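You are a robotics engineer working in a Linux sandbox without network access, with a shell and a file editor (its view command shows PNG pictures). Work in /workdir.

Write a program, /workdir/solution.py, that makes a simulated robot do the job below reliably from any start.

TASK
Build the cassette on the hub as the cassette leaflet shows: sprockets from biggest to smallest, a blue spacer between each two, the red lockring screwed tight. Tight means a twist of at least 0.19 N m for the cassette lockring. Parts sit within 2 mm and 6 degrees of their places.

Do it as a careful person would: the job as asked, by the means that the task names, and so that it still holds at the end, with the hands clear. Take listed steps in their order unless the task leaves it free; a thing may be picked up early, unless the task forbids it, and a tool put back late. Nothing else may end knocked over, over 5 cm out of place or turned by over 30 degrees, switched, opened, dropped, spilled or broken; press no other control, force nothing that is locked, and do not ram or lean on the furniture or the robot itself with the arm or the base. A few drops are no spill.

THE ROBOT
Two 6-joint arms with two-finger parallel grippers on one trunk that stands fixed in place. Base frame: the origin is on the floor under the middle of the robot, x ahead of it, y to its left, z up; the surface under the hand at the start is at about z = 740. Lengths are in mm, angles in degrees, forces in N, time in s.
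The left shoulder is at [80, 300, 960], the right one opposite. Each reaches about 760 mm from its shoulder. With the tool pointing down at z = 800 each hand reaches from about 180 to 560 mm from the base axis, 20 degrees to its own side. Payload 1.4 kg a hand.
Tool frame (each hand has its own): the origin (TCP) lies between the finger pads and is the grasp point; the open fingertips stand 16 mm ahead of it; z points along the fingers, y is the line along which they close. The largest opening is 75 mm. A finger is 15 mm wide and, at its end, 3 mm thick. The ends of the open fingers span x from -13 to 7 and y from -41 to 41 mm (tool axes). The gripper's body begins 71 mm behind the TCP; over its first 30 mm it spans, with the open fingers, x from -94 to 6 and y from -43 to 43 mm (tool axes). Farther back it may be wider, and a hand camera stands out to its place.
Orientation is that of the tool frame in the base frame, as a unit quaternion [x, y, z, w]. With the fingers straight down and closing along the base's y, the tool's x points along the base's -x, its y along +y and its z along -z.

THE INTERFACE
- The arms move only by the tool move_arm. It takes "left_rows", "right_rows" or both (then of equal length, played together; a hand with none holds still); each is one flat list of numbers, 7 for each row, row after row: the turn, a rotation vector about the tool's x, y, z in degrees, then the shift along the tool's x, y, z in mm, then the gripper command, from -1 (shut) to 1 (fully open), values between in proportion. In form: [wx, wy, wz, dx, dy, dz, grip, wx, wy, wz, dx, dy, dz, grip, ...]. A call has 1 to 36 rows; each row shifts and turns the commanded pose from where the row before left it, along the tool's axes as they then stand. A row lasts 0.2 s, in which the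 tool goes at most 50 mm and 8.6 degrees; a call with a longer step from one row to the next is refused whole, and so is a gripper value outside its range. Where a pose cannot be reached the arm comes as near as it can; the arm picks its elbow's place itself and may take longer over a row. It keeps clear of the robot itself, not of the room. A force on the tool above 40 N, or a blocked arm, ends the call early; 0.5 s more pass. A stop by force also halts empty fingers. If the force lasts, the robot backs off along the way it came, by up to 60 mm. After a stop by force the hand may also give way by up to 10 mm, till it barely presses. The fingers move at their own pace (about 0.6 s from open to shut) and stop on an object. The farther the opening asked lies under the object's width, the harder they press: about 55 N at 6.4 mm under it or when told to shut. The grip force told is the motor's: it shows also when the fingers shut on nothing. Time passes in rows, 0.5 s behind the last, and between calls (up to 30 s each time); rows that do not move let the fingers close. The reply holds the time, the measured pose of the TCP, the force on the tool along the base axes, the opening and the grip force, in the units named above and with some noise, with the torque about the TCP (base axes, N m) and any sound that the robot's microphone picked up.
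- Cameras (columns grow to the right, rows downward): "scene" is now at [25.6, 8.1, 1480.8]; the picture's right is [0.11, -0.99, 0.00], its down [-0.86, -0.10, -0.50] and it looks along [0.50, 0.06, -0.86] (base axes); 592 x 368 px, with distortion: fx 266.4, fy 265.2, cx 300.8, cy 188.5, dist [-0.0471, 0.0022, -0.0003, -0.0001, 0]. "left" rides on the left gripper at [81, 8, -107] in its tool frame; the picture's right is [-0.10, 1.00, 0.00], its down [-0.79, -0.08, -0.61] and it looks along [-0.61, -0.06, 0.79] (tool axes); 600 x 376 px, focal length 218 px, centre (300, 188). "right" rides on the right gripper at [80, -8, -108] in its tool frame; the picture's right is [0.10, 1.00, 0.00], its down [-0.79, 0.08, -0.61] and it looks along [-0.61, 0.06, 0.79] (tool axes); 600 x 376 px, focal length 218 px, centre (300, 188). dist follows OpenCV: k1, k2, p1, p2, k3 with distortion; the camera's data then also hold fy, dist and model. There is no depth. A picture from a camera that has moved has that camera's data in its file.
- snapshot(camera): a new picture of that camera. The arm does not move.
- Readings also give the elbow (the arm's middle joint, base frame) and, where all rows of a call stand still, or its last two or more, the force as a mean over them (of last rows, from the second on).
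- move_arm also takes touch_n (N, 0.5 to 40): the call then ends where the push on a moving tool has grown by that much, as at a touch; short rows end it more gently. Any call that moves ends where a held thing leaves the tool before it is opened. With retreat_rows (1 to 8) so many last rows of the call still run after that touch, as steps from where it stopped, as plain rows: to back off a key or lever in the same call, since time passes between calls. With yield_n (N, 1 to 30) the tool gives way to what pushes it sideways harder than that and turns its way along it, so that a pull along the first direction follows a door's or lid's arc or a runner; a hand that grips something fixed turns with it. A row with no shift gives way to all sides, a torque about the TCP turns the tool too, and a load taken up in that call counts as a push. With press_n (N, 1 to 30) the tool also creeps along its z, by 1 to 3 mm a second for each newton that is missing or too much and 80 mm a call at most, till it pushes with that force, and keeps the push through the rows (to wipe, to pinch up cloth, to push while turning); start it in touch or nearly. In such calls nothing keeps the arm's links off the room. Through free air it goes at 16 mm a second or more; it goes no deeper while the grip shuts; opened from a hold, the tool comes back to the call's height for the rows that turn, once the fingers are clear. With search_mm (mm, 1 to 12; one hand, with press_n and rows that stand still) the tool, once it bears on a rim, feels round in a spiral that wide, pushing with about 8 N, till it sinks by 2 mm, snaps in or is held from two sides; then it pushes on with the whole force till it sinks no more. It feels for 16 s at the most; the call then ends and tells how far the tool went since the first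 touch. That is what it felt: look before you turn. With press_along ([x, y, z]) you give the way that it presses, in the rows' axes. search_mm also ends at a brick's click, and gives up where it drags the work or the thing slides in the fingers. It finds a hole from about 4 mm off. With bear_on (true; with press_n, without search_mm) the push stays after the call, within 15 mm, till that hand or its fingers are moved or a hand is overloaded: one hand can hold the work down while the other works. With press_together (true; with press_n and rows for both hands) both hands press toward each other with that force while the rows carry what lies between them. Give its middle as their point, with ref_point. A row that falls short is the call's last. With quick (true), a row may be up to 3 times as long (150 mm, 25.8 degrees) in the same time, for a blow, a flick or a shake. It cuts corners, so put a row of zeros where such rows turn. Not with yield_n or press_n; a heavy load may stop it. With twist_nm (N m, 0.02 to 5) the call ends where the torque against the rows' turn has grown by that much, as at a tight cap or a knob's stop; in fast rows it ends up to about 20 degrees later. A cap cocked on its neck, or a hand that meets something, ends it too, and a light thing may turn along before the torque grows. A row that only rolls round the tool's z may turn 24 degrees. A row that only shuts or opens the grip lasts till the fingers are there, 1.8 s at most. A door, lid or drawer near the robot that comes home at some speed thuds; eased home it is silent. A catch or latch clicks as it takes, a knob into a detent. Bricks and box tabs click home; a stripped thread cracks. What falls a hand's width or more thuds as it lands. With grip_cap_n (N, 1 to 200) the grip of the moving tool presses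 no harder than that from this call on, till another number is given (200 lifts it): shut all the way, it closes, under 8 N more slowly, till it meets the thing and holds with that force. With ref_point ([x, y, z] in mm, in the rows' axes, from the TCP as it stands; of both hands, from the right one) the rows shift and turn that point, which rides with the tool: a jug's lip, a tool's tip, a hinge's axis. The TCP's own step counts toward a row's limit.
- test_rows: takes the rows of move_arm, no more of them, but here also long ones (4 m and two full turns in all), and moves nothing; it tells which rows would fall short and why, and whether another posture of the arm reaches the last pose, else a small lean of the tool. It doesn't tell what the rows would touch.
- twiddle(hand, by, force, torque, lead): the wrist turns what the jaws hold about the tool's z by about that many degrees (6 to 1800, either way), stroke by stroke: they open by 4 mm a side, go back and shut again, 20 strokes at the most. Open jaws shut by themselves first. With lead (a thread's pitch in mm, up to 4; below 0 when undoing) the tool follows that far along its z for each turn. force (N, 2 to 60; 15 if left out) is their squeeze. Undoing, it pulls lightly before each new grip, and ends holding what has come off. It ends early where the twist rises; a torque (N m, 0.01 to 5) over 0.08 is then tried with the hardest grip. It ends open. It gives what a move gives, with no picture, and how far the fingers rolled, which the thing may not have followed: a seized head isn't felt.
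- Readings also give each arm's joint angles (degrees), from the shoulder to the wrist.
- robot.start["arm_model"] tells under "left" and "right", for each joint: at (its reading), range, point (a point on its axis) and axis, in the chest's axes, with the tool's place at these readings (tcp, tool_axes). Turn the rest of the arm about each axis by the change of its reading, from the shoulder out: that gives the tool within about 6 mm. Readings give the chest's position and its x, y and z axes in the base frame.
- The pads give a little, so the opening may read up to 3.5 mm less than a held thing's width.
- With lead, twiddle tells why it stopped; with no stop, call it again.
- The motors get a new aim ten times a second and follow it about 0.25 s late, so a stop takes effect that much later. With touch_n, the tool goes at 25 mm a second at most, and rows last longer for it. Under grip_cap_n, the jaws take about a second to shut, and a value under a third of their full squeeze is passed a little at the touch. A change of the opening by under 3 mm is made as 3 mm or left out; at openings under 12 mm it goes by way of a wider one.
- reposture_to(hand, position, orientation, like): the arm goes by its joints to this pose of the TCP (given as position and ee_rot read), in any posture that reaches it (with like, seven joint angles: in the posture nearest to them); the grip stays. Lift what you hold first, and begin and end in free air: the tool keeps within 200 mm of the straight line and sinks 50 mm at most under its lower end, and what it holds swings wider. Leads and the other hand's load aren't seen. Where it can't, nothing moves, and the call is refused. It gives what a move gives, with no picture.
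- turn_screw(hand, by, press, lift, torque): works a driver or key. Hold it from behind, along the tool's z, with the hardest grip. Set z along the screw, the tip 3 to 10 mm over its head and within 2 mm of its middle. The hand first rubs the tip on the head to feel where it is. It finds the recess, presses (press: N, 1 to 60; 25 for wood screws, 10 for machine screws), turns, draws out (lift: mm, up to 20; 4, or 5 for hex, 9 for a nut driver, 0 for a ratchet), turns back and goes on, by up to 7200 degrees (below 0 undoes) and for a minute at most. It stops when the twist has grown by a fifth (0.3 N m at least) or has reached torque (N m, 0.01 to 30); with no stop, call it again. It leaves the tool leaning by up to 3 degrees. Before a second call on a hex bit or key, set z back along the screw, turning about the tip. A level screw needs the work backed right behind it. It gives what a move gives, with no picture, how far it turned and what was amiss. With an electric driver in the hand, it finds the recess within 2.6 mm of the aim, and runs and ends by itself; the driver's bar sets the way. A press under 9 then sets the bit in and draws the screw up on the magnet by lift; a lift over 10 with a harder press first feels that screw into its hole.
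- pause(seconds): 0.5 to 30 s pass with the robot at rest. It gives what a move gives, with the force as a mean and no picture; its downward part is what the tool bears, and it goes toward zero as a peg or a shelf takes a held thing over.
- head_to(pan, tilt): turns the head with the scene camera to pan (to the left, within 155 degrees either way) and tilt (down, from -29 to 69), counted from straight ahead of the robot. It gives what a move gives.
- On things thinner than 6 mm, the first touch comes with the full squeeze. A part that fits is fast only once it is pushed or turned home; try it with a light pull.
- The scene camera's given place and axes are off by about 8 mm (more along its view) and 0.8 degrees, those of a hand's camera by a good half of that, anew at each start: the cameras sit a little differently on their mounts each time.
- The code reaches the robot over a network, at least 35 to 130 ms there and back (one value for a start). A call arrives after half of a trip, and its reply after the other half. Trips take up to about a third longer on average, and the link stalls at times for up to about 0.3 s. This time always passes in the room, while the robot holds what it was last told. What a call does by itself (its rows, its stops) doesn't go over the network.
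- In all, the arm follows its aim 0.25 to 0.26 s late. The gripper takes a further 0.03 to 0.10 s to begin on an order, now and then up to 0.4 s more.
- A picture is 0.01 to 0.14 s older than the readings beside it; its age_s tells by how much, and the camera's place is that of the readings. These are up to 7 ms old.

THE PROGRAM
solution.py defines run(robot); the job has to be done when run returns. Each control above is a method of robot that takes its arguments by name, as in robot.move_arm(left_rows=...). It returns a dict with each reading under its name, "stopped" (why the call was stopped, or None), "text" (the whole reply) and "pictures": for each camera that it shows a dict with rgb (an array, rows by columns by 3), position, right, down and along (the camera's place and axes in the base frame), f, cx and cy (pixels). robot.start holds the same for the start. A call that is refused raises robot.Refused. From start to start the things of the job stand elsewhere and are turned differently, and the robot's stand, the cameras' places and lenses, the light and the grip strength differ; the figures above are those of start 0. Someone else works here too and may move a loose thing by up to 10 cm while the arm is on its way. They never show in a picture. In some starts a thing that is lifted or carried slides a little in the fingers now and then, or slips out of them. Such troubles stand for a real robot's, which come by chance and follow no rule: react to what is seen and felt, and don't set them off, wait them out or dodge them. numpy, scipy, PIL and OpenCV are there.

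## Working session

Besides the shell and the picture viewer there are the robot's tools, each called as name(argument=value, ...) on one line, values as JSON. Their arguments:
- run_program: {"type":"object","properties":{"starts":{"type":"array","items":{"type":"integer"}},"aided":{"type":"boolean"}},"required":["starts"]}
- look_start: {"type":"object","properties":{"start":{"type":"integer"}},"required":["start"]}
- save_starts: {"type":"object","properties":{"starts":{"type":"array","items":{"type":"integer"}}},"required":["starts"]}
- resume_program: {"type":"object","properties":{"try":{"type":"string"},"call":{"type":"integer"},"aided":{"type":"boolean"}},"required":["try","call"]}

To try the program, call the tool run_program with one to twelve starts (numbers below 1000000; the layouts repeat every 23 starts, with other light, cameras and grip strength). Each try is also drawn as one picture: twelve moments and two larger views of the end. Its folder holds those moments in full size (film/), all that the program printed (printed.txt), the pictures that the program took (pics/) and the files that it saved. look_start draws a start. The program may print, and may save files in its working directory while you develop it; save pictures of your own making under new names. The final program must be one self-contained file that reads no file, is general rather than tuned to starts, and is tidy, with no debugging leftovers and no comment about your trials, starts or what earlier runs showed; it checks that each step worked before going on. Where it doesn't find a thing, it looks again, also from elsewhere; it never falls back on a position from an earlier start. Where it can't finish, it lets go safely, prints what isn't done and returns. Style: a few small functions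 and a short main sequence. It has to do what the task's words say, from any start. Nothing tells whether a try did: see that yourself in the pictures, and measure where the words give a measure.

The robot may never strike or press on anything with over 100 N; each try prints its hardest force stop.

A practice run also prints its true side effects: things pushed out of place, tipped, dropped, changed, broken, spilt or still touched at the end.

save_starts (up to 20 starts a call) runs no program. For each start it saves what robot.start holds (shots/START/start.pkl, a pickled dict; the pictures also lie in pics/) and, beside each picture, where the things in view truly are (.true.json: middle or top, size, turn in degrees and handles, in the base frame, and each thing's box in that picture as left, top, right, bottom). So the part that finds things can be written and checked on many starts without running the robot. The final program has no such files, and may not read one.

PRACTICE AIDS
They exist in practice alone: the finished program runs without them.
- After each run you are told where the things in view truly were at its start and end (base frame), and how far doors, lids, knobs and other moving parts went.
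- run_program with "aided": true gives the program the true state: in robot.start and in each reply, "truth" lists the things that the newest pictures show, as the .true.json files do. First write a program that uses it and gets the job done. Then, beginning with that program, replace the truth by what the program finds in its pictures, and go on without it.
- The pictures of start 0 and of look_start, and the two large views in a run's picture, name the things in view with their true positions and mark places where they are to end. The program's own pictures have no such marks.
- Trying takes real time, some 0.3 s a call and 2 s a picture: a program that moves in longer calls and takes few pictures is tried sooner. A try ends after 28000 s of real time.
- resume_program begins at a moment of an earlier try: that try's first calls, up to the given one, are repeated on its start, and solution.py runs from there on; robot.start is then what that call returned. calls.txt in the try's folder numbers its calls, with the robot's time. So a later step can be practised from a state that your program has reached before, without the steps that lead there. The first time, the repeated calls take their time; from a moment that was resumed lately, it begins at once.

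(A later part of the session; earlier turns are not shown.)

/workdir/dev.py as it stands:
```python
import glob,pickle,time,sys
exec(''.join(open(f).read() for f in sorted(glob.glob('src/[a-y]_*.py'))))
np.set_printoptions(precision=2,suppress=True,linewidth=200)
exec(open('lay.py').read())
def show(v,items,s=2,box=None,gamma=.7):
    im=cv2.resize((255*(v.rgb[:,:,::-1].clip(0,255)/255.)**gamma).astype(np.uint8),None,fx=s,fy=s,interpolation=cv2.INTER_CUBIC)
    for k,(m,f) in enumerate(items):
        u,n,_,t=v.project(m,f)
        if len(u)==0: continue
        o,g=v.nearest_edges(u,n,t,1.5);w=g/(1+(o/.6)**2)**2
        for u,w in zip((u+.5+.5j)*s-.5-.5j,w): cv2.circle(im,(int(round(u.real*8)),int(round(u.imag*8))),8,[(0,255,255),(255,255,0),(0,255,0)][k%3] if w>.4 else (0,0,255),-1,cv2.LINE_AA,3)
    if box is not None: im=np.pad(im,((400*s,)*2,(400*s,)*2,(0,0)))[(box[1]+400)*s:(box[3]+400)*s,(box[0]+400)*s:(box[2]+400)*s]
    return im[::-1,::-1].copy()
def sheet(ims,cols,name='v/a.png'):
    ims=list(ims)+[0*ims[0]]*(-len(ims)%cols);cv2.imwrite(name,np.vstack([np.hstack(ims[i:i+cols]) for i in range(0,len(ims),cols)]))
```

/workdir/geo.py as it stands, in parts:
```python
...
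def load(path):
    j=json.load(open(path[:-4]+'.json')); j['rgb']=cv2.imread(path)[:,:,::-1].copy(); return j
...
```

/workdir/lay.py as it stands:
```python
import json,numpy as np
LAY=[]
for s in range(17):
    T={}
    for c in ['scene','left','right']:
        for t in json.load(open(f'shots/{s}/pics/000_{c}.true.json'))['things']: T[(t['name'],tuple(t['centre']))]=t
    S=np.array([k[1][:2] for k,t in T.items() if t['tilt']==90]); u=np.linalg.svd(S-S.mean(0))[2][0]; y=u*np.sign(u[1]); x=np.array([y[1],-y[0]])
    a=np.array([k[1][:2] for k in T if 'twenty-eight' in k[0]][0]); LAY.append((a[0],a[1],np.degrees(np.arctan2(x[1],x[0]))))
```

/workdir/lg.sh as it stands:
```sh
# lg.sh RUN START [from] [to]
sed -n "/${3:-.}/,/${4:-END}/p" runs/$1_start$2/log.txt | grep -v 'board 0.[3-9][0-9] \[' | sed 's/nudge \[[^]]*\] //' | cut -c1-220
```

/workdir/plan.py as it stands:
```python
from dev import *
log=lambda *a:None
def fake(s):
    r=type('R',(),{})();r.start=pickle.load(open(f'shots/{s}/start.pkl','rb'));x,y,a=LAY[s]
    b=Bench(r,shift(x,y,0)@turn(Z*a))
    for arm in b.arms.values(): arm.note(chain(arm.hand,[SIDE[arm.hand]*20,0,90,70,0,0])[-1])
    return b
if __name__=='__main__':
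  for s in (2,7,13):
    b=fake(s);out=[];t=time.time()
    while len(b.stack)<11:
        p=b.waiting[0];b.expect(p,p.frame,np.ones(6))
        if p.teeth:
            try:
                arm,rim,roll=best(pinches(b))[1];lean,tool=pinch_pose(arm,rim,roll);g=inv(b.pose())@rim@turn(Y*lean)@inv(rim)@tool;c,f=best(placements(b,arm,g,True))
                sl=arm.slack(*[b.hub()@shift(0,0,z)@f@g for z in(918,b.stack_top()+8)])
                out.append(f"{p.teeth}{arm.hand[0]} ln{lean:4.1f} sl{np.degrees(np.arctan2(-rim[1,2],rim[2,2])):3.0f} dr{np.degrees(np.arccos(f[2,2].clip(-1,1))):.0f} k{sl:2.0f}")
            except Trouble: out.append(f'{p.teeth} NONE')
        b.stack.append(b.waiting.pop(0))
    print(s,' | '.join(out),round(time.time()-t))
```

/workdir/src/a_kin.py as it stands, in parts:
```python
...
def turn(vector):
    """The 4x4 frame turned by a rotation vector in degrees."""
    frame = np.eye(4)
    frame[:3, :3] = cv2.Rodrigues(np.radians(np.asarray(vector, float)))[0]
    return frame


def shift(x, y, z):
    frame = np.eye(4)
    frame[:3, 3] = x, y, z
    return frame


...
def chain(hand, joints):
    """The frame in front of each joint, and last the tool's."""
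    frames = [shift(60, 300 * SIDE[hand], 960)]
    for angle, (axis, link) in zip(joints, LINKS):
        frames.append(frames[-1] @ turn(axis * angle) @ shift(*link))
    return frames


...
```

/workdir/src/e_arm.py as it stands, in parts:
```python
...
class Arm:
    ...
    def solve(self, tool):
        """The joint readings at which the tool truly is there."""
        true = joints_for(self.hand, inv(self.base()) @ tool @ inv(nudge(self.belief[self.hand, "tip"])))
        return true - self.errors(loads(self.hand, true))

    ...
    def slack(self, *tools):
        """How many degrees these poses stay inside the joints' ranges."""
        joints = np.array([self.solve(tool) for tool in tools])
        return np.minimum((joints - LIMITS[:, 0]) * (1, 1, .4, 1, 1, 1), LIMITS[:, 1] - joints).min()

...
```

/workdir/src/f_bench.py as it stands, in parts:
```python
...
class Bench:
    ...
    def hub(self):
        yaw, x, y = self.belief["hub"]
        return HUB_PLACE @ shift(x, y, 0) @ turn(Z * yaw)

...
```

```bash
cd /workdir && sh lg.sh 019 0 '== take'; sh lg.sh 019 7 '== take'
```

```text
[12|23] == take 28-tooth sprocket 8
[12|23] plan left -3.6774878370033512 [-27.5 -10. ] [-26.6 41.8 121.3 -57.4 6.5 105. ]
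[15|40] pic15 l board 0.21 FAIL [0. 0. 0.] hub 0.00 FAIL [0.1 0.3 1.1]
[15|40] part 0.61 at [ -0.2 0.6 811.3] tilt [-57.3 0.2] phase 2.8
[16|41] settle l 1 [-1.3 0.8 -1.2]
[17|41] pic17 l board 0.19 FAIL [0. 0. 0.] hub 0.00 FAIL [0.1 0.3 1.1]
[17|41] part 0.63 at [ -0.1 1.1 811.2] tilt [-57.3 0.2] phase 2.6
[19|43] settle l 2 [-0.4 -0.2 -0.1]
[20|43] pic20 l board 0.18 FAIL [0. 0. 0.] hub 0.00 FAIL [0.1 0.3 1.1]
[20|43] part 0.61 at [ -0.1 1.1 811.2] tilt [-57.3 0.2] phase 2.4
[21|45] grip (0,) -> 45.2 54.8 q [-27. 42. 122. -58. 7. 106.]
[22|45] pic22 l board 0.23 [ 0.5 -0.3 -1. ] hub 0.00 FAIL [0.1 0.3 1.1]
[22|45] part 0.58 at [ -0.3 -0.2 810.7] tilt [-57.3 -0. ] phase -4.3 inhand [ 2.9 -35.6 12.4] [-0.2 -0.1 -0.7]
[24|48] pic24 l board 0.17 FAIL [0. 0. 0.] hub 0.00 FAIL [0.1 0.3 1.1]
[24|48] part 0.65 at [ 0.9 -0. 844.9] tilt [-57.3 -0.1] phase -1.0 inhand [ 2.9 -35.6 12.4] [-0.3 -0. -0.8]
[24|48] == put_on
[25|55] tip [-10.8 5.3 -6.8]
[26|55] part 0.57 ONHUB [ -1.3 5.6 924.7] tilt [-0.2 -0.1] phase -0.2 inhand [ 3. -35.5 12.3] [-0.2 -0. -0.7]
[28|58] settle l 2 [-1.3 0.4 0.5]
[29|58] part 0.61 ONHUB [ -1. 1.1 909.5] tilt [ 0.2 -0.2] phase 0.1 inhand [ 3.1 -35.5 12.2] [-0.2 -0.1 -0.7]
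[33|61] settle l 4 [ 1.9 -1.2 1.7]
[34|61] part 0.61 ONHUB [ 2.1 -0.9 905. ] tilt [-0.6 0.3] phase 0.2 inhand [ 3.1 -35.5 12.2] [-0.2 -0.1 -0.7]
[38|65] settle l 4 [ 1.5 -1.3 2.2]
[39|65] part 0.61 ONHUB [ 2. -1. 904.8] tilt [-0.4 0.2] phase 0.1 inhand [ 3.1 -35.5 12.2] [-0.2 -0.1 -0.7]
[40|66] grip (57.2,) -> 57.1 0.0 q [-29. 23. 81. 42. -8. -6.]
[42|68] part 0.68 ONHUB [ -1.3 2. 850.4] tilt [-0.1 0.2] phase -0.5
[42|68] == take 25-tooth sprocket 8
[42|68] plan left 7.157160258765753 [-27.5 10. ] [ 16.1 41.4 132.1 -67.5 9. -113. ]
[45|80] part 0.62 at [ -0.2 247.9 804.4] tilt [-57.3 -0.4] phase -1.3
[47|82] settle l 2 [-0.3 0.5 -1.5]
[48|82] part 0.63 at [ -0.1 247.8 804.4] tilt [-57.3 -0.5] phase -2.4
[51|86] settle l 3 [-0.3 -0.4 -0.8]
[52|86] part 0.61 at [ -0. 247.8 804.3] tilt [-57.3 -0.5] phase -2.7
[53|87] grip (0,) -> 37.1 54.8 q [ 16. 41. 132. -67. 8. -113.]
[54|87] part 0.58 at [ 1.1 248.4 804.8] tilt [-57.3 -0.6] phase -14.1 inhand [-1.6 33.2 14.4] [ 2.4 -2.3 7.3]
[56|90] part 0.61 at [ 0.1 247.9 834.5] tilt [-57.3 -0.6] phase -9.0 inhand [-1.6 33.4 14.4] [ 2.3 -2.3 7.2]
[56|90] == put_on
[57|97] tip [-15.3 -1.2 -7. ]
[58|97] part 0.51 ONHUB [ -0.4 0.4 925.1] tilt [0.2 0.3] phase 0.4 inhand [-1.4 33.4 14.4] [ 2.4 -2.3 7.1]
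[59|99] settle l 1 [-0.3 -0.5 0.6]
[60|99] part 0.53 ONHUB [ 0.1 -1.1 910.3] tilt [0.2 0.3] phase -0.5 inhand [-1.4 33.4 14.5] [ 2.4 -2.3 7.1]
[61|100] settle l 1 [-0.2 0. 0. ]
[62|100] part 0.56 ONHUB [ -0.6 -0.1 903.5] tilt [ 0.3 -0.1] phase 0.3 inhand [-1.3 33.5 14.5] [ 2.5 -2.3 7. ]
[63|100] part 0.56 ONHUB [ -0.7 -0.1 903.4] tilt [ 0.2 -0. ] phase 0.4 inhand [-1.3 33.5 14.5] [ 2.5 -2.3 7. ]
[64|102] grip (48.5,) -> 48.7 0.0 q [-47. 30. 69. 55. 15. -14.]
[66|103] part 0.63 ONHUB [ -0.2 -2.1 888. ] tilt [ 7.5 -6.6] phase 8.1
[68|107] part 0.62 ONHUB [ 0.4 -1.6 888. ] tilt [ 7.4 -6.6] phase 8.2
[71|110] settle l 3 [-0.1 -0.4 0.4]
[72|116] rubbed [0.4 0.6 2.8]
[73|116] part 0.62 ONHUB [ -0. -0.9 888.5] tilt [ 4.5 -4.7] phase 3.7
[75|118] part 0.64 ONHUB [ -0.2 -1.1 888.7] tilt [ 4.6 -4.7] phase 3.8
[77|120] part 0.64 ONHUB [ -0.3 -1.2 888.8] tilt [ 4.6 -4.8] phase 4.0
[78|122] settle l 1 [-1. 0.7 0.1]
[79|128] rubbed [ 0.1 -0.1 1.6]
[80|128] part 0.64 ONHUB [ -0.2 -0.8 888.7] tilt [ 5.9 -5.3] phase 5.3
[82|130] part 0.66 ONHUB [ -0.1 -1.1 888.7] tilt [ 6. -5.4] phase 5.1
[84|132] part 0.63 ONHUB [ -0.2 -1.1 888.8] tilt [ 6. -5.3] phase 5.2
[85|133] settle l 1 [ 0.1 0.7 -0.8]
[86|140] rubbed [1.2 0.1 0.7]
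[87|140] part 0.64 ONHUB [ 0. -1. 888.6] tilt [ 5.5 -5.4] phase 5.5
[88|141] EXC [('main', 920), ('step', 915), ('<lambda>', 935), ('f', 993), ('put_on', 874)] Trouble('it has not slid down to its place')
[88|141] END real 197 cpu 25
[12|22] == take 28-tooth sprocket 8
[12|22] plan left -8.91777141829815 [-27.9 -5. ] [-34.2 55.1 97.1 -56.1 12.7 96.8]
[15|39] part 0.55 at [ -0.3 0.4 810.8] tilt [-57.3 -0.1] phase -3.6
[16|40] settle l 1 [-1.1 0.1 -0.1]
[17|40] part 0.59 at [ -0.2 0.4 810.7] tilt [-57.3 -0. ] phase -4.1
[18|42] settle l 1 [0.2 1. 0.6]
[19|42] pic19 l board 0.24 [-0.5 -1.3 -0.2] hub 0.00 FAIL [-0. -0.1 1.5]
[19|42] part 0.56 at [ -0. 0.3 810.6] tilt [-57.3 -0. ] phase -4.7
[20|44] grip (0,) -> 43.1 52.5 q [-34. 54. 98. -58. 14. 96.]
[21|44] pic21 l board 0.19 FAIL [0. 0. 0.] hub 0.00 FAIL [-0. -0.1 1.5]
[21|44] part 0.57 at [ 0.7 -1.6 811.8] tilt [-57.3 0.3] phase -9.0 inhand [ -2. -37.3 13.2] [-1.5 -0.9 -5.2]
[23|47] pic23 l board 0.14 FAIL [0. 0. 0.] hub 0.00 FAIL [-0. -0.1 1.5]
[23|47] part 0.56 at [ 0.8 0.7 841.2] tilt [-57.3 0.1] phase -8.7 inhand [ -2. -37.4 13.3] [-1.6 -0.8 -5.2]
[23|47] == put_on
[24|55] tip [-16.5 1.3 -7.1]
[25|55] part 0.52 ONHUB [ -3.5 7.5 923.2] tilt [ 0.2 -0.7] phase -0.1 inhand [ -1.8 -37.4 13.1] [-1.6 -0.7 -5.1]
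[28|58] settle l 3 [ 0.3 -1.4 0.1]
[29|58] part 0.56 ONHUB [ 0.5 -0.1 908.9] tilt [-0.2 0.1] phase -0.2 inhand [ -1.7 -37.4 13.1] [-1.6 -0.7 -5. ]
[33|62] settle l 4 [1.5 1.8 0.6]
[34|62] part 0.56 ONHUB [ -0.4 0.4 904.6] tilt [ 0.2 -0.1] phase -0.1 inhand [ -1.6 -37.4 13. ] [-1.6 -0.6 -5. ]
[38|66] settle l 4 [ 0.4 2.4 -0.7]
[39|66] part 0.56 ONHUB [ -0.5 1.5 901.9] tilt [ 0.1 -0.3] phase 0.1 inhand [ -1.5 -37.4 13. ] [-1.6 -0.6 -5. ]
[40|67] grip (54.9,) -> 54.9 0.0 q [-38. 48. 39. 62. 5. -19.]
[42|68] part 0.57 ONHUB [ -0.2 0.9 888.6] tilt [ 3.2 -4.5] phase -3.4
[44|72] part 0.58 ONHUB [ -0. 1. 888.3] tilt [ 3.2 -4.5] phase -3.4
[45|74] settle l 1 [-1. -0.5 -0. ]
[46|80] rubbed [-0.4 -0.5 0.6]
[47|80] part 0.56 ONHUB [ 0.5 0.2 887.7] tilt [ 3.9 -4. ] phase -5.5
[49|82] part 0.59 ONHUB [ 0.4 0.3 888.3] tilt [ 4. -3.9] phase -5.7
[51|84] part 0.56 ONHUB [ 0.6 0.2 888.1] tilt [ 3.9 -4. ] phase -5.8
[53|86] settle l 2 [-0.2 0.9 0.7]
[54|93] rubbed [ 0.5 -4.2 0.1]
[55|93] part 0.52 ONHUB [ 1. 0.7 887.5] tilt [10. -6.7] phase -8.1
[57|95] part 0.54 ONHUB [ 0.3 1.5 888.3] tilt [10. -6.6] phase -8.2
[59|97] part 0.56 ONHUB [ 0.4 1.4 888.2] tilt [10. -6.6] phase -8.1
[61|99] settle l 2 [0.3 0.5 0.4]
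[62|106] rubbed [ 2.8 2. -0.9]
[63|106] part 0.56 ONHUB [ 0.5 1.4 887.6] tilt [11.5 -6.8] phase -7.7
[64|108] EXC [('main', 920), ('step', 915), ('<lambda>', 935), ('f', 993), ('put_on', 874)] Trouble('it has not slid down to its place')
[64|108] END real 154 cpu 20
```

```bash
cd /workdir
cat > x.py <<'E'
from plan import *
def pinch(angle,side,r): return turn(Z*angle)@shift(r,0,0)@turn(Y*-90)@turn(Z*90*side)@shift(0,0,-8)
for s in range(17):
    b=fake(s);out=[]
    for arm in b.arms.values():
      for r,z in (53,852),(34,876):
        o=[]
        for a,side in product(range(0,360,5),(1,-1)):
            T=[b.hub()@shift(0,0,h)@pinch(a,side,r+k) for h in (915,z) for k in (0,30)];q=arm.solve(T[3]);w=chain(arm.hand,q)[3]
            if w[0,3]>230: o.append((round(arm.slack(*T)),a,side,q.round().astype(int).tolist()))
        m=max(o);out.append(f'{arm.hand[0]} {m if r==53 else m[:3]}')
    print(s,np.round(LAY[s]),' | '.join(out))
E
python3 x.py
```

```text
0 [548. 152.   5.] l (1, 90, 1, [-2, 60, 104, -73, -83, -90]) | l (4, 90, 1) | r (6, 265, -1, [10, 62, 96, -68, 80, 90]) | r (10, 265, -1)
1 [559. 131.   3.] l (4, 90, 1, [-4, 61, 99, -70, -83, -90]) | l (7, 90, 1) | r (5, 265, -1, [7, 61, 98, -69, 80, 90]) | r (9, 265, -1)
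2 [588.  33.  -7.] l (10, 95, 1, [-14, 65, 86, -61, -78, -90]) | l (12, 100, 1) | r (1, 270, -1, [-4, 60, 101, -72, 87, 90]) | r (4, 270, -1)
3 [593. 160.  -3.] l (3, 100, 1, [2, 61, 98, -69, -85, -90]) | l (6, 100, 1) | r (10, 270, -1, [12, 63, 91, -64, 75, 90]) | r (14, 270, -1)
4 [558.  98.  -2.] l (4, 90, 1, [-8, 62, 95, -67, -84, -90]) | l (6, 95, 1) | r (3, 270, -1, [4, 60, 101, -71, 84, 90]) | r (6, 270, -1)
5 [585. 125.  -4.] l (4, 100, 1, [-3, 61, 100, -71, -81, -90]) | l (7, 100, 1) | r (7, 270, -1, [8, 62, 96, -67, 78, 90]) | r (10, 270, -1)
6 [554.  53.  -6.] l (5, 95, 1, [-13, 61, 98, -69, -79, -90]) | l (9, 95, 1) | r (-1, 275, -1, [-1, 60, 104, -73, 89, 90]) | r (1, 275, -1)
7 [603.  51.   5.] l (15, 90, 1, [-14, 66, 84, -59, -70, -90]) | l (19, 90, 1) | r (4, 250, -1, [-5, 60, 100, -71, 80, 90]) | r (7, 250, -1)
8 [551. 152.   5.] l (1, 90, 1, [-2, 60, 103, -73, -83, -90]) | l (5, 90, 1) | r (7, 265, -1, [9, 62, 95, -67, 81, 90]) | r (10, 265, -1)
9 [585. 165.   3.] l (5, 95, 1, [1, 61, 99, -70, -82, -90]) | l (8, 95, 1) | r (11, 265, -1, [11, 64, 88, -62, 77, 90]) | r (13, 265, -1)
10 [565.  98.  -2.] l (4, 95, 1, [-8, 61, 100, -71, -79, -90]) | l (7, 95, 1) | r (4, 270, -1, [4, 61, 98, -69, 84, 90]) | r (6, 270, -1)
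11 [592. 181.   0.] l (3, 100, 1, [4, 60, 101, -71, -83, -90]) | l (6, 100, 1) | r (11, 270, -1, [14, 66, 83, -59, 77, 90]) | r (15, 265, -1)
12 [584. 121.  -2.] l (5, 95, 1, [-4, 62, 95, -67, -83, -90]) | l (8, 95, 1) | r (7, 270, -1, [7, 63, 93, -65, 81, 90]) | r (9, 270, -1)
13 [522. 201.   7.] l (-5, 90, 1, [5, 58, 111, -79, -88, -90]) | l (-1, 90, 1) | r (7, 270, -1, [16, 63, 90, -64, 81, 90]) | r (10, 270, -1)
14 [570. 111.  -5.] l (3, 95, 1, [-5, 61, 97, -68, -85, -90]) | l (6, 95, 1) | r (5, 275, -1, [7, 62, 96, -68, 83, 90]) | r (7, 275, -1)
15 [571. 168.   4.] l (2, 95, 1, [1, 60, 103, -73, -82, -90]) | l (5, 95, 1) | r (10, 265, -1, [12, 63, 91, -64, 77, 90]) | r (13, 265, -1)
16 [579. 206.   2.] l (0, 100, 1, [7, 59, 105, -74, -85, -90]) | l (3, 100, 1) | r (12, 270, -1, [16, 67, 81, -58, 76, 90]) | r (16, 265, -1)
```

```bash
cd /workdir && cat > tr.py <<'E'
# tr.py RUNDIR from to : per-move trace
from dev import *
T=pickle.load(open(sys.argv[1]+'/trace.pkl','rb'));a,b=(int(x) for x in sys.argv[2:4])
s=lambda x,p=1:' '.join(f'{v:.{p}f}' for v in x)
last={}
for e in T:
    h=e['hand'];q0=last.get(h,e['q']);last[h]=e['q']
    if a<=e['call']<=b: print(e['call'],h[0],e['rows'],'q',s(e['q'],0),'| dq',s(e['q']-q0,2),'| cmd-q',s(e['cmd']-e['q'],2),'| tcp',s(e['tool'][:3,3]),*(['f',s(e['f']),'m',e['m'],'w',e['w'],e['g']] if len(sys.argv)>4 else []))
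E
python3 tr.py runs/019_start0 25 41;python3 tr.py runs/019_start7 24 41
```

```text
25 l 30 q -29 20 80 46 -9 -6 | dq -2.33 -13.41 -42.52 97.84 -15.40 -111.42 | cmd-q -0.16 0.78 -1.78 0.57 -0.45 -0.64 | tcp -110.0 -78.6 930.4
27 l 3 q -29 22 81 44 -8 -6 | dq -0.30 1.72 1.06 -2.58 0.31 -0.57 | cmd-q -0.38 0.41 -0.05 -1.03 0.26 -0.75 | tcp -108.4 -80.1 915.4
28 l 1 q -29 22 81 44 -8 -6 | dq -0.24 -0.18 0.07 0.20 0.14 -0.33 | cmd-q -0.18 -0.11 -0.71 -0.71 -0.14 -0.50 | tcp -110.4 -81.1 916.1
30 l 1 q -29 22 82 42 -8 -6 | dq 0.15 0.27 0.94 -1.45 -0.16 0.23 | cmd-q -0.20 0.71 -0.26 -1.00 -0.15 0.08 | tcp -109.4 -80.5 910.6
31 l 1 q -29 22 82 42 -8 -7 | dq -0.13 -0.01 0.07 -0.14 0.28 -0.31 | cmd-q -0.21 0.84 -1.28 -0.19 0.08 -0.44 | tcp -109.5 -81.1 910.4
32 l 1 q -29 22 82 43 -8 -6 | dq 0.11 0.39 -0.58 0.29 -0.14 0.21 | cmd-q -0.04 0.57 -0.81 -0.15 -0.42 0.43 | tcp -108.0 -81.5 910.4
33 l 1 q -29 22 82 42 -8 -6 | dq -0.02 -0.25 0.34 -0.76 -0.13 -0.09 | cmd-q -0.20 -0.87 -0.17 -0.37 -0.12 -0.40 | tcp -107.1 -82.8 911.4
35 l 1 q -29 22 82 42 -9 -6 | dq 0.13 0.13 0.05 -0.01 -0.11 0.49 | cmd-q -0.14 0.77 -0.68 0.61 -0.37 0.22 | tcp -106.9 -81.7 909.3
36 l 1 q -29 22 82 42 -8 -6 | dq -0.20 0.01 -0.05 0.02 0.11 -0.17 | cmd-q -0.15 0.82 -1.13 0.74 -0.10 -0.59 | tcp -107.6 -83.0 909.6
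37 l 1 q -29 23 81 42 -8 -6 | dq 0.13 0.26 -0.52 0.66 0.02 -0.12 | cmd-q 0.10 0.62 -0.67 0.24 -0.43 -0.35 | tcp -107.2 -82.2 909.7
38 l 1 q -29 23 81 42 -8 -6 | dq -0.12 -0.10 -0.06 0.03 0.06 0.03 | cmd-q -0.00 -1.24 0.31 -0.34 -0.53 0.21 | tcp -107.5 -83.0 910.8
40 l 2 q -29 23 81 42 -8 -6 | dq 0.03 -0.04 0.01 -0.18 0.06 0.03 | cmd-q 0.00 -0.22 -0.44 -0.20 -0.18 -0.05 | tcp -106.4 -82.7 911.3
41 l 4 q -29 22 79 46 -8 -6 | dq 0.14 -0.60 -1.94 3.21 0.01 0.03 | cmd-q -0.15 -0.88 -0.89 0.72 0.09 -0.07 | tcp -108.0 -80.5 922.4
24 l 34 q -39 47 36 65 5 -19 | dq -4.50 -2.00 -63.63 118.54 -8.76 -115.49 | cmd-q -0.40 0.39 -0.92 -0.31 -0.44 -0.75 | tcp -115.6 -73.6 933.7
26 l 2 q -39 48 37 62 5 -19 | dq -0.27 1.16 0.90 -2.92 0.03 -0.44 | cmd-q -0.27 0.60 0.06 -1.22 -0.68 -0.55 | tcp -115.3 -77.9 920.6
27 l 1 q -39 48 37 63 5 -19 | dq 0.40 0.25 0.29 0.48 -0.30 0.46 | cmd-q 0.00 0.44 -0.64 -0.55 -0.51 -0.14 | tcp -115.6 -73.5 916.2
28 l 1 q -39 48 37 62 5 -19 | dq -0.37 0.06 -0.39 -0.55 0.05 -0.39 | cmd-q -0.21 -0.67 -0.84 -1.02 -0.34 -0.51 | tcp -115.5 -78.9 918.5
30 l 1 q -39 48 38 61 5 -19 | dq -0.02 0.01 0.87 -1.03 0.03 -0.24 | cmd-q -0.06 -0.49 0.39 -1.08 -0.14 -0.38 | tcp -114.5 -78.5 914.0
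31 l 1 q -39 48 38 61 5 -19 | dq 0.20 -0.23 0.51 -0.34 -0.20 0.14 | cmd-q -0.15 -0.42 0.03 0.08 -0.40 0.41 | tcp -114.1 -77.5 913.8
32 l 1 q -39 48 38 61 5 -19 | dq -0.21 0.12 -0.02 -0.04 0.14 0.07 | cmd-q -0.21 0.54 -1.05 0.29 0.10 0.35 | tcp -115.3 -78.9 912.8
33 l 1 q -39 48 38 62 5 -19 | dq 0.36 0.26 -0.63 0.92 -0.04 0.07 | cmd-q 0.01 0.19 -0.47 -0.47 -0.31 0.07 | tcp -114.2 -75.7 912.9
35 l 1 q -39 48 39 61 5 -19 | dq -0.12 -0.35 0.75 -0.82 0.27 -0.00 | cmd-q 0.04 -0.97 -0.08 -0.87 -0.17 -0.43 | tcp -115.1 -77.5 912.9
36 l 1 q -39 48 38 62 5 -19 | dq 0.16 0.15 -0.05 0.41 -0.10 0.09 | cmd-q 0.19 0.61 -0.95 -0.35 -0.69 -0.14 | tcp -115.2 -75.3 911.4
37 l 1 q -39 48 39 61 5 -19 | dq -0.23 0.06 0.12 -0.17 -0.19 -0.05 | cmd-q -0.13 0.60 -1.13 -0.99 -0.60 -0.37 | tcp -116.8 -77.2 910.4
38 l 1 q -39 48 39 61 5 -19 | dq 0.24 -0.18 0.27 -0.16 0.09 0.03 | cmd-q 0.15 0.53 -1.51 -0.25 -0.53 -0.15 | tcp -115.1 -75.1 910.7
40 l 2 q -38 48 39 62 5 -19 | dq 0.14 0.08 -0.18 0.53 0.49 0.12 | cmd-q -0.08 -0.20 -0.65 -0.95 -0.89 -0.13 | tcp -114.6 -72.4 910.3
41 l 4 q -38 48 36 65 5 -19 | dq 0.26 0.21 -2.91 2.87 -0.06 0.10 | cmd-q -0.16 1.27 -1.98 1.32 -0.21 -0.02 | tcp -113.4 -70.1 921.3
```

```bash
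cd /workdir && cat > x.py <<'E'
from plan import *
def pinch(angle,side,r,d): return turn(Z*angle)@turn(Y*-d)@shift(r,0,0)@turn(Y*-90)@turn(Z*90*side)@shift(0,0,-8)
for s in (0,2,4,6,7,13,16):
    b=fake(s)
    for arm in b.arms.values():
      out=[]
      for d in 0,2,4,6:
        o=[]
        for a,side in product(range(0,360,3),(1,-1)):
            T=[b.hub()@shift(0,0,h)@pinch(a,side,53+k,d) for h in (915,852) for k in (0,30)];q=arm.solve(T[3]);w=chain(arm.hand,q)[3]
            if w[0,3]>230: o.append((round(arm.slack(*T)),a,side,q.round().astype(int).tolist()))
        m=max(o);out.append(f'{m if d==4 else m[:3]}')
      print(s,arm.hand,' | '.join(out))
E
python3 x.py; grep -h -E 'attempts|down|EXC' runs/014_start*/log.txt | cut -c1-170 | head -70
```

```text
0 left (2, 87, 1) | (8, 93, 1) | (12, 96, 1, [-2, 49, 113, -55, -76, -73]) | (15, 99, 1)
0 right (6, 267, -1) | (12, 261, -1) | (15, 258, -1, [10, 52, 107, -55, 73, 77]) | (19, 255, -1)
2 left (11, 96, 1) | (15, 102, 1) | (18, 105, 1, [-15, 54, 102, -56, -67, -81]) | (22, 105, 1)
2 right (1, 270, -1) | (7, 264, -1) | (11, 261, -1, [-4, 49, 114, -54, 77, 72]) | (14, 258, -1)
4 left (4, 93, 1) | (10, 96, 1) | (13, 102, 1, [-8, 51, 112, -60, -71, -78]) | (17, 102, 1)
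4 right (3, 270, -1) | (8, 264, -1) | (13, 261, -1, [4, 50, 114, -59, 74, 76]) | (16, 258, -1)
6 left (7, 93, 1) | (11, 99, 1) | (15, 102, 1, [-13, 52, 109, -58, -71, -78]) | (18, 105, 1)
6 right (-1, 273, -1) | (6, 267, -1) | (10, 264, -1, [-1, 47, 119, -56, 78, 71]) | (14, 261, -1)
7 left (15, 90, 1) | (19, 93, 1) | (22, 96, 1, [-15, 57, 94, -52, -63, -82]) | (25, 96, 1)
7 right (5, 252, -1) | (10, 246, -1) | (14, 243, -1, [-5, 51, 111, -58, 72, 77]) | (17, 240, -1)
13 left (-5, 90, 1) | (3, 96, 1) | (8, 99, 1, [5, 46, 124, -58, -79, -69]) | (12, 102, 1)
13 right (8, 267, -1) | (14, 264, -1) | (17, 261, -1, [17, 53, 104, -55, 71, 78]) | (21, 258, -1)
16 left (1, 99, 1) | (7, 105, 1) | (12, 108, 1, [7, 48, 117, -59, -76, -74]) | (15, 111, 1)
16 right (14, 267, -1) | (18, 264, -1) | (22, 261, -1, [17, 56, 96, -52, 66, 81]) | (24, 258, -1)
[39|73] force 21.2 attempts 1
[40|75] down [-0.1 -0.1 0.2]
[66|120] force 55.0 attempts 1
[67|123] down [-0.4 -0.1 0.5]
[94|177] force 55.0 attempts 1
[95|179] down [-0.5 -1. -1.9]
[127|234] force 54.6 attempts 2
[128|237] down [-0.1 0.4 0.7]
[179|320] force 21.4 attempts 3
[180|323] down [ 0.3 -0.2 2.8]
[181|324] down [-0.2 -0.1 -2.8]
[236|398] force 54.9 attempts 3
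[237|401] down [ 0.8 -1.9 0.4]
[270|456] force 18.3 attempts 1
[271|458] down [ 0.3 -0.4 -0.1]
[319|527] force 54.4 attempts 3
[320|530] down [-0.2 -0.5 0.1]
[348|584] force 32.1 attempts 1
[349|586] down [-0.2 -0.6 1. ]
[376|633] force 55.0 attempts 1
[377|635] down [-0.2 -0.9 0.2]
[455|755] EXC [('step', 912), ('<lambda>', 932), ('f', 989), ('put_on', 848), ('thread_on', 834)] Trouble("it doesn't go onto the hub")
[35|70] force 52.2 attempts 1
[36|72] down [ 1. -0.3 3. ]
[37|74] down [1.4 0.9 1.7]
[38|75] down [ 0.2 -0.8 0.7]
[67|123] force 52.6 attempts 1
[68|125] down [-0.6 -0.6 0. ]
[99|181] force 27.6 attempts 1
[100|183] down [ 0.2 -0.1 0.1]
[122|225] force 52.1 attempts 1
[123|228] down [-0.4 -0. 0.3]
[154|280] force 27.0 attempts 1
[155|283] down [ 0.2 -0.6 -2.6]
[180|323] force 52.0 attempts 1
[181|325] down [-0.1 0.2 1.2]
[208|372] force 19.4 attempts 1
[209|374] down [ 0.6 -0.5 -0.7]
[235|415] force 52.2 attempts 1
[236|417] down [0.2 0. 0.7]
[260|466] force 21.2 attempts 1
[261|469] down [-0. -0.2 0.1]
[285|510] force 51.8 attempts 1
[286|513] down [-0.1 0.2 0.2]
[360|622] EXC [('step', 912), ('<lambda>', 932), ('f', 989), ('put_on', 848), ('thread_on', 834)] Trouble("it doesn't go onto the hub")
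[23|49] EXC [('take_standing', 755), ('follow', 482), ('<lambda>', 932), ('_se', 957), ('send', 473)] Trouble('the left arm stopped: stopped in row 9 (left hand): the hel
[31|52] force 52.8 attempts 1
[99|188] EXC [('screw_on', 895), ('follow', 482), ('<lambda>', 932), ('_se', 957), ('send', 473)] Trouble('the left arm stopped: stopped in row 8 (left hand): the held th
[29|53] force 58.9 attempts 1
[30|55] down [-0. 0.5 1. ]
[51|90] force 59.0 attempts 1
[52|93] down [-0.7 -0.5 0.6]
[77|132] force 59.1 attempts 1
[78|135] down [-0.2 0.3 0.1]
[102|171] force 59.3 attempts 1
[103|173] down [-0.8 -0.9 0.8]
[124|209] force 59.5 attempts 1
[125|212] down [-0.5 0.5 1.3]
[151|255] force 58.6 attempts 2
[152|257] down [-0.6 -0.7 1.1]
[174|291] force 58.3 attempts 1
[246|417] EXC [('screw_on', 895), ('follow', 482), ('<lambda>', 932), ('_se', 957), ('send', 473)] Trouble('the left arm stopped: stopped in row 17 (left hand): the held 
[40|74] force 24.0 attempts 1
[41|76] down [-0.1 -0.3 -1.1]
[71|142] force 21.3 attempts 1
[72|145] down [-0.4 -0.4 2. ]
[73|146] down [-0.4 -0.2 0.5]
[93|189] EXC [('take_standing', 755), ('follow', 482), ('<lambda>', 932), ('_se', 957), ('send', 473)] Trouble('the right arm stopped: stopped in row 7 (right hand): the 
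```

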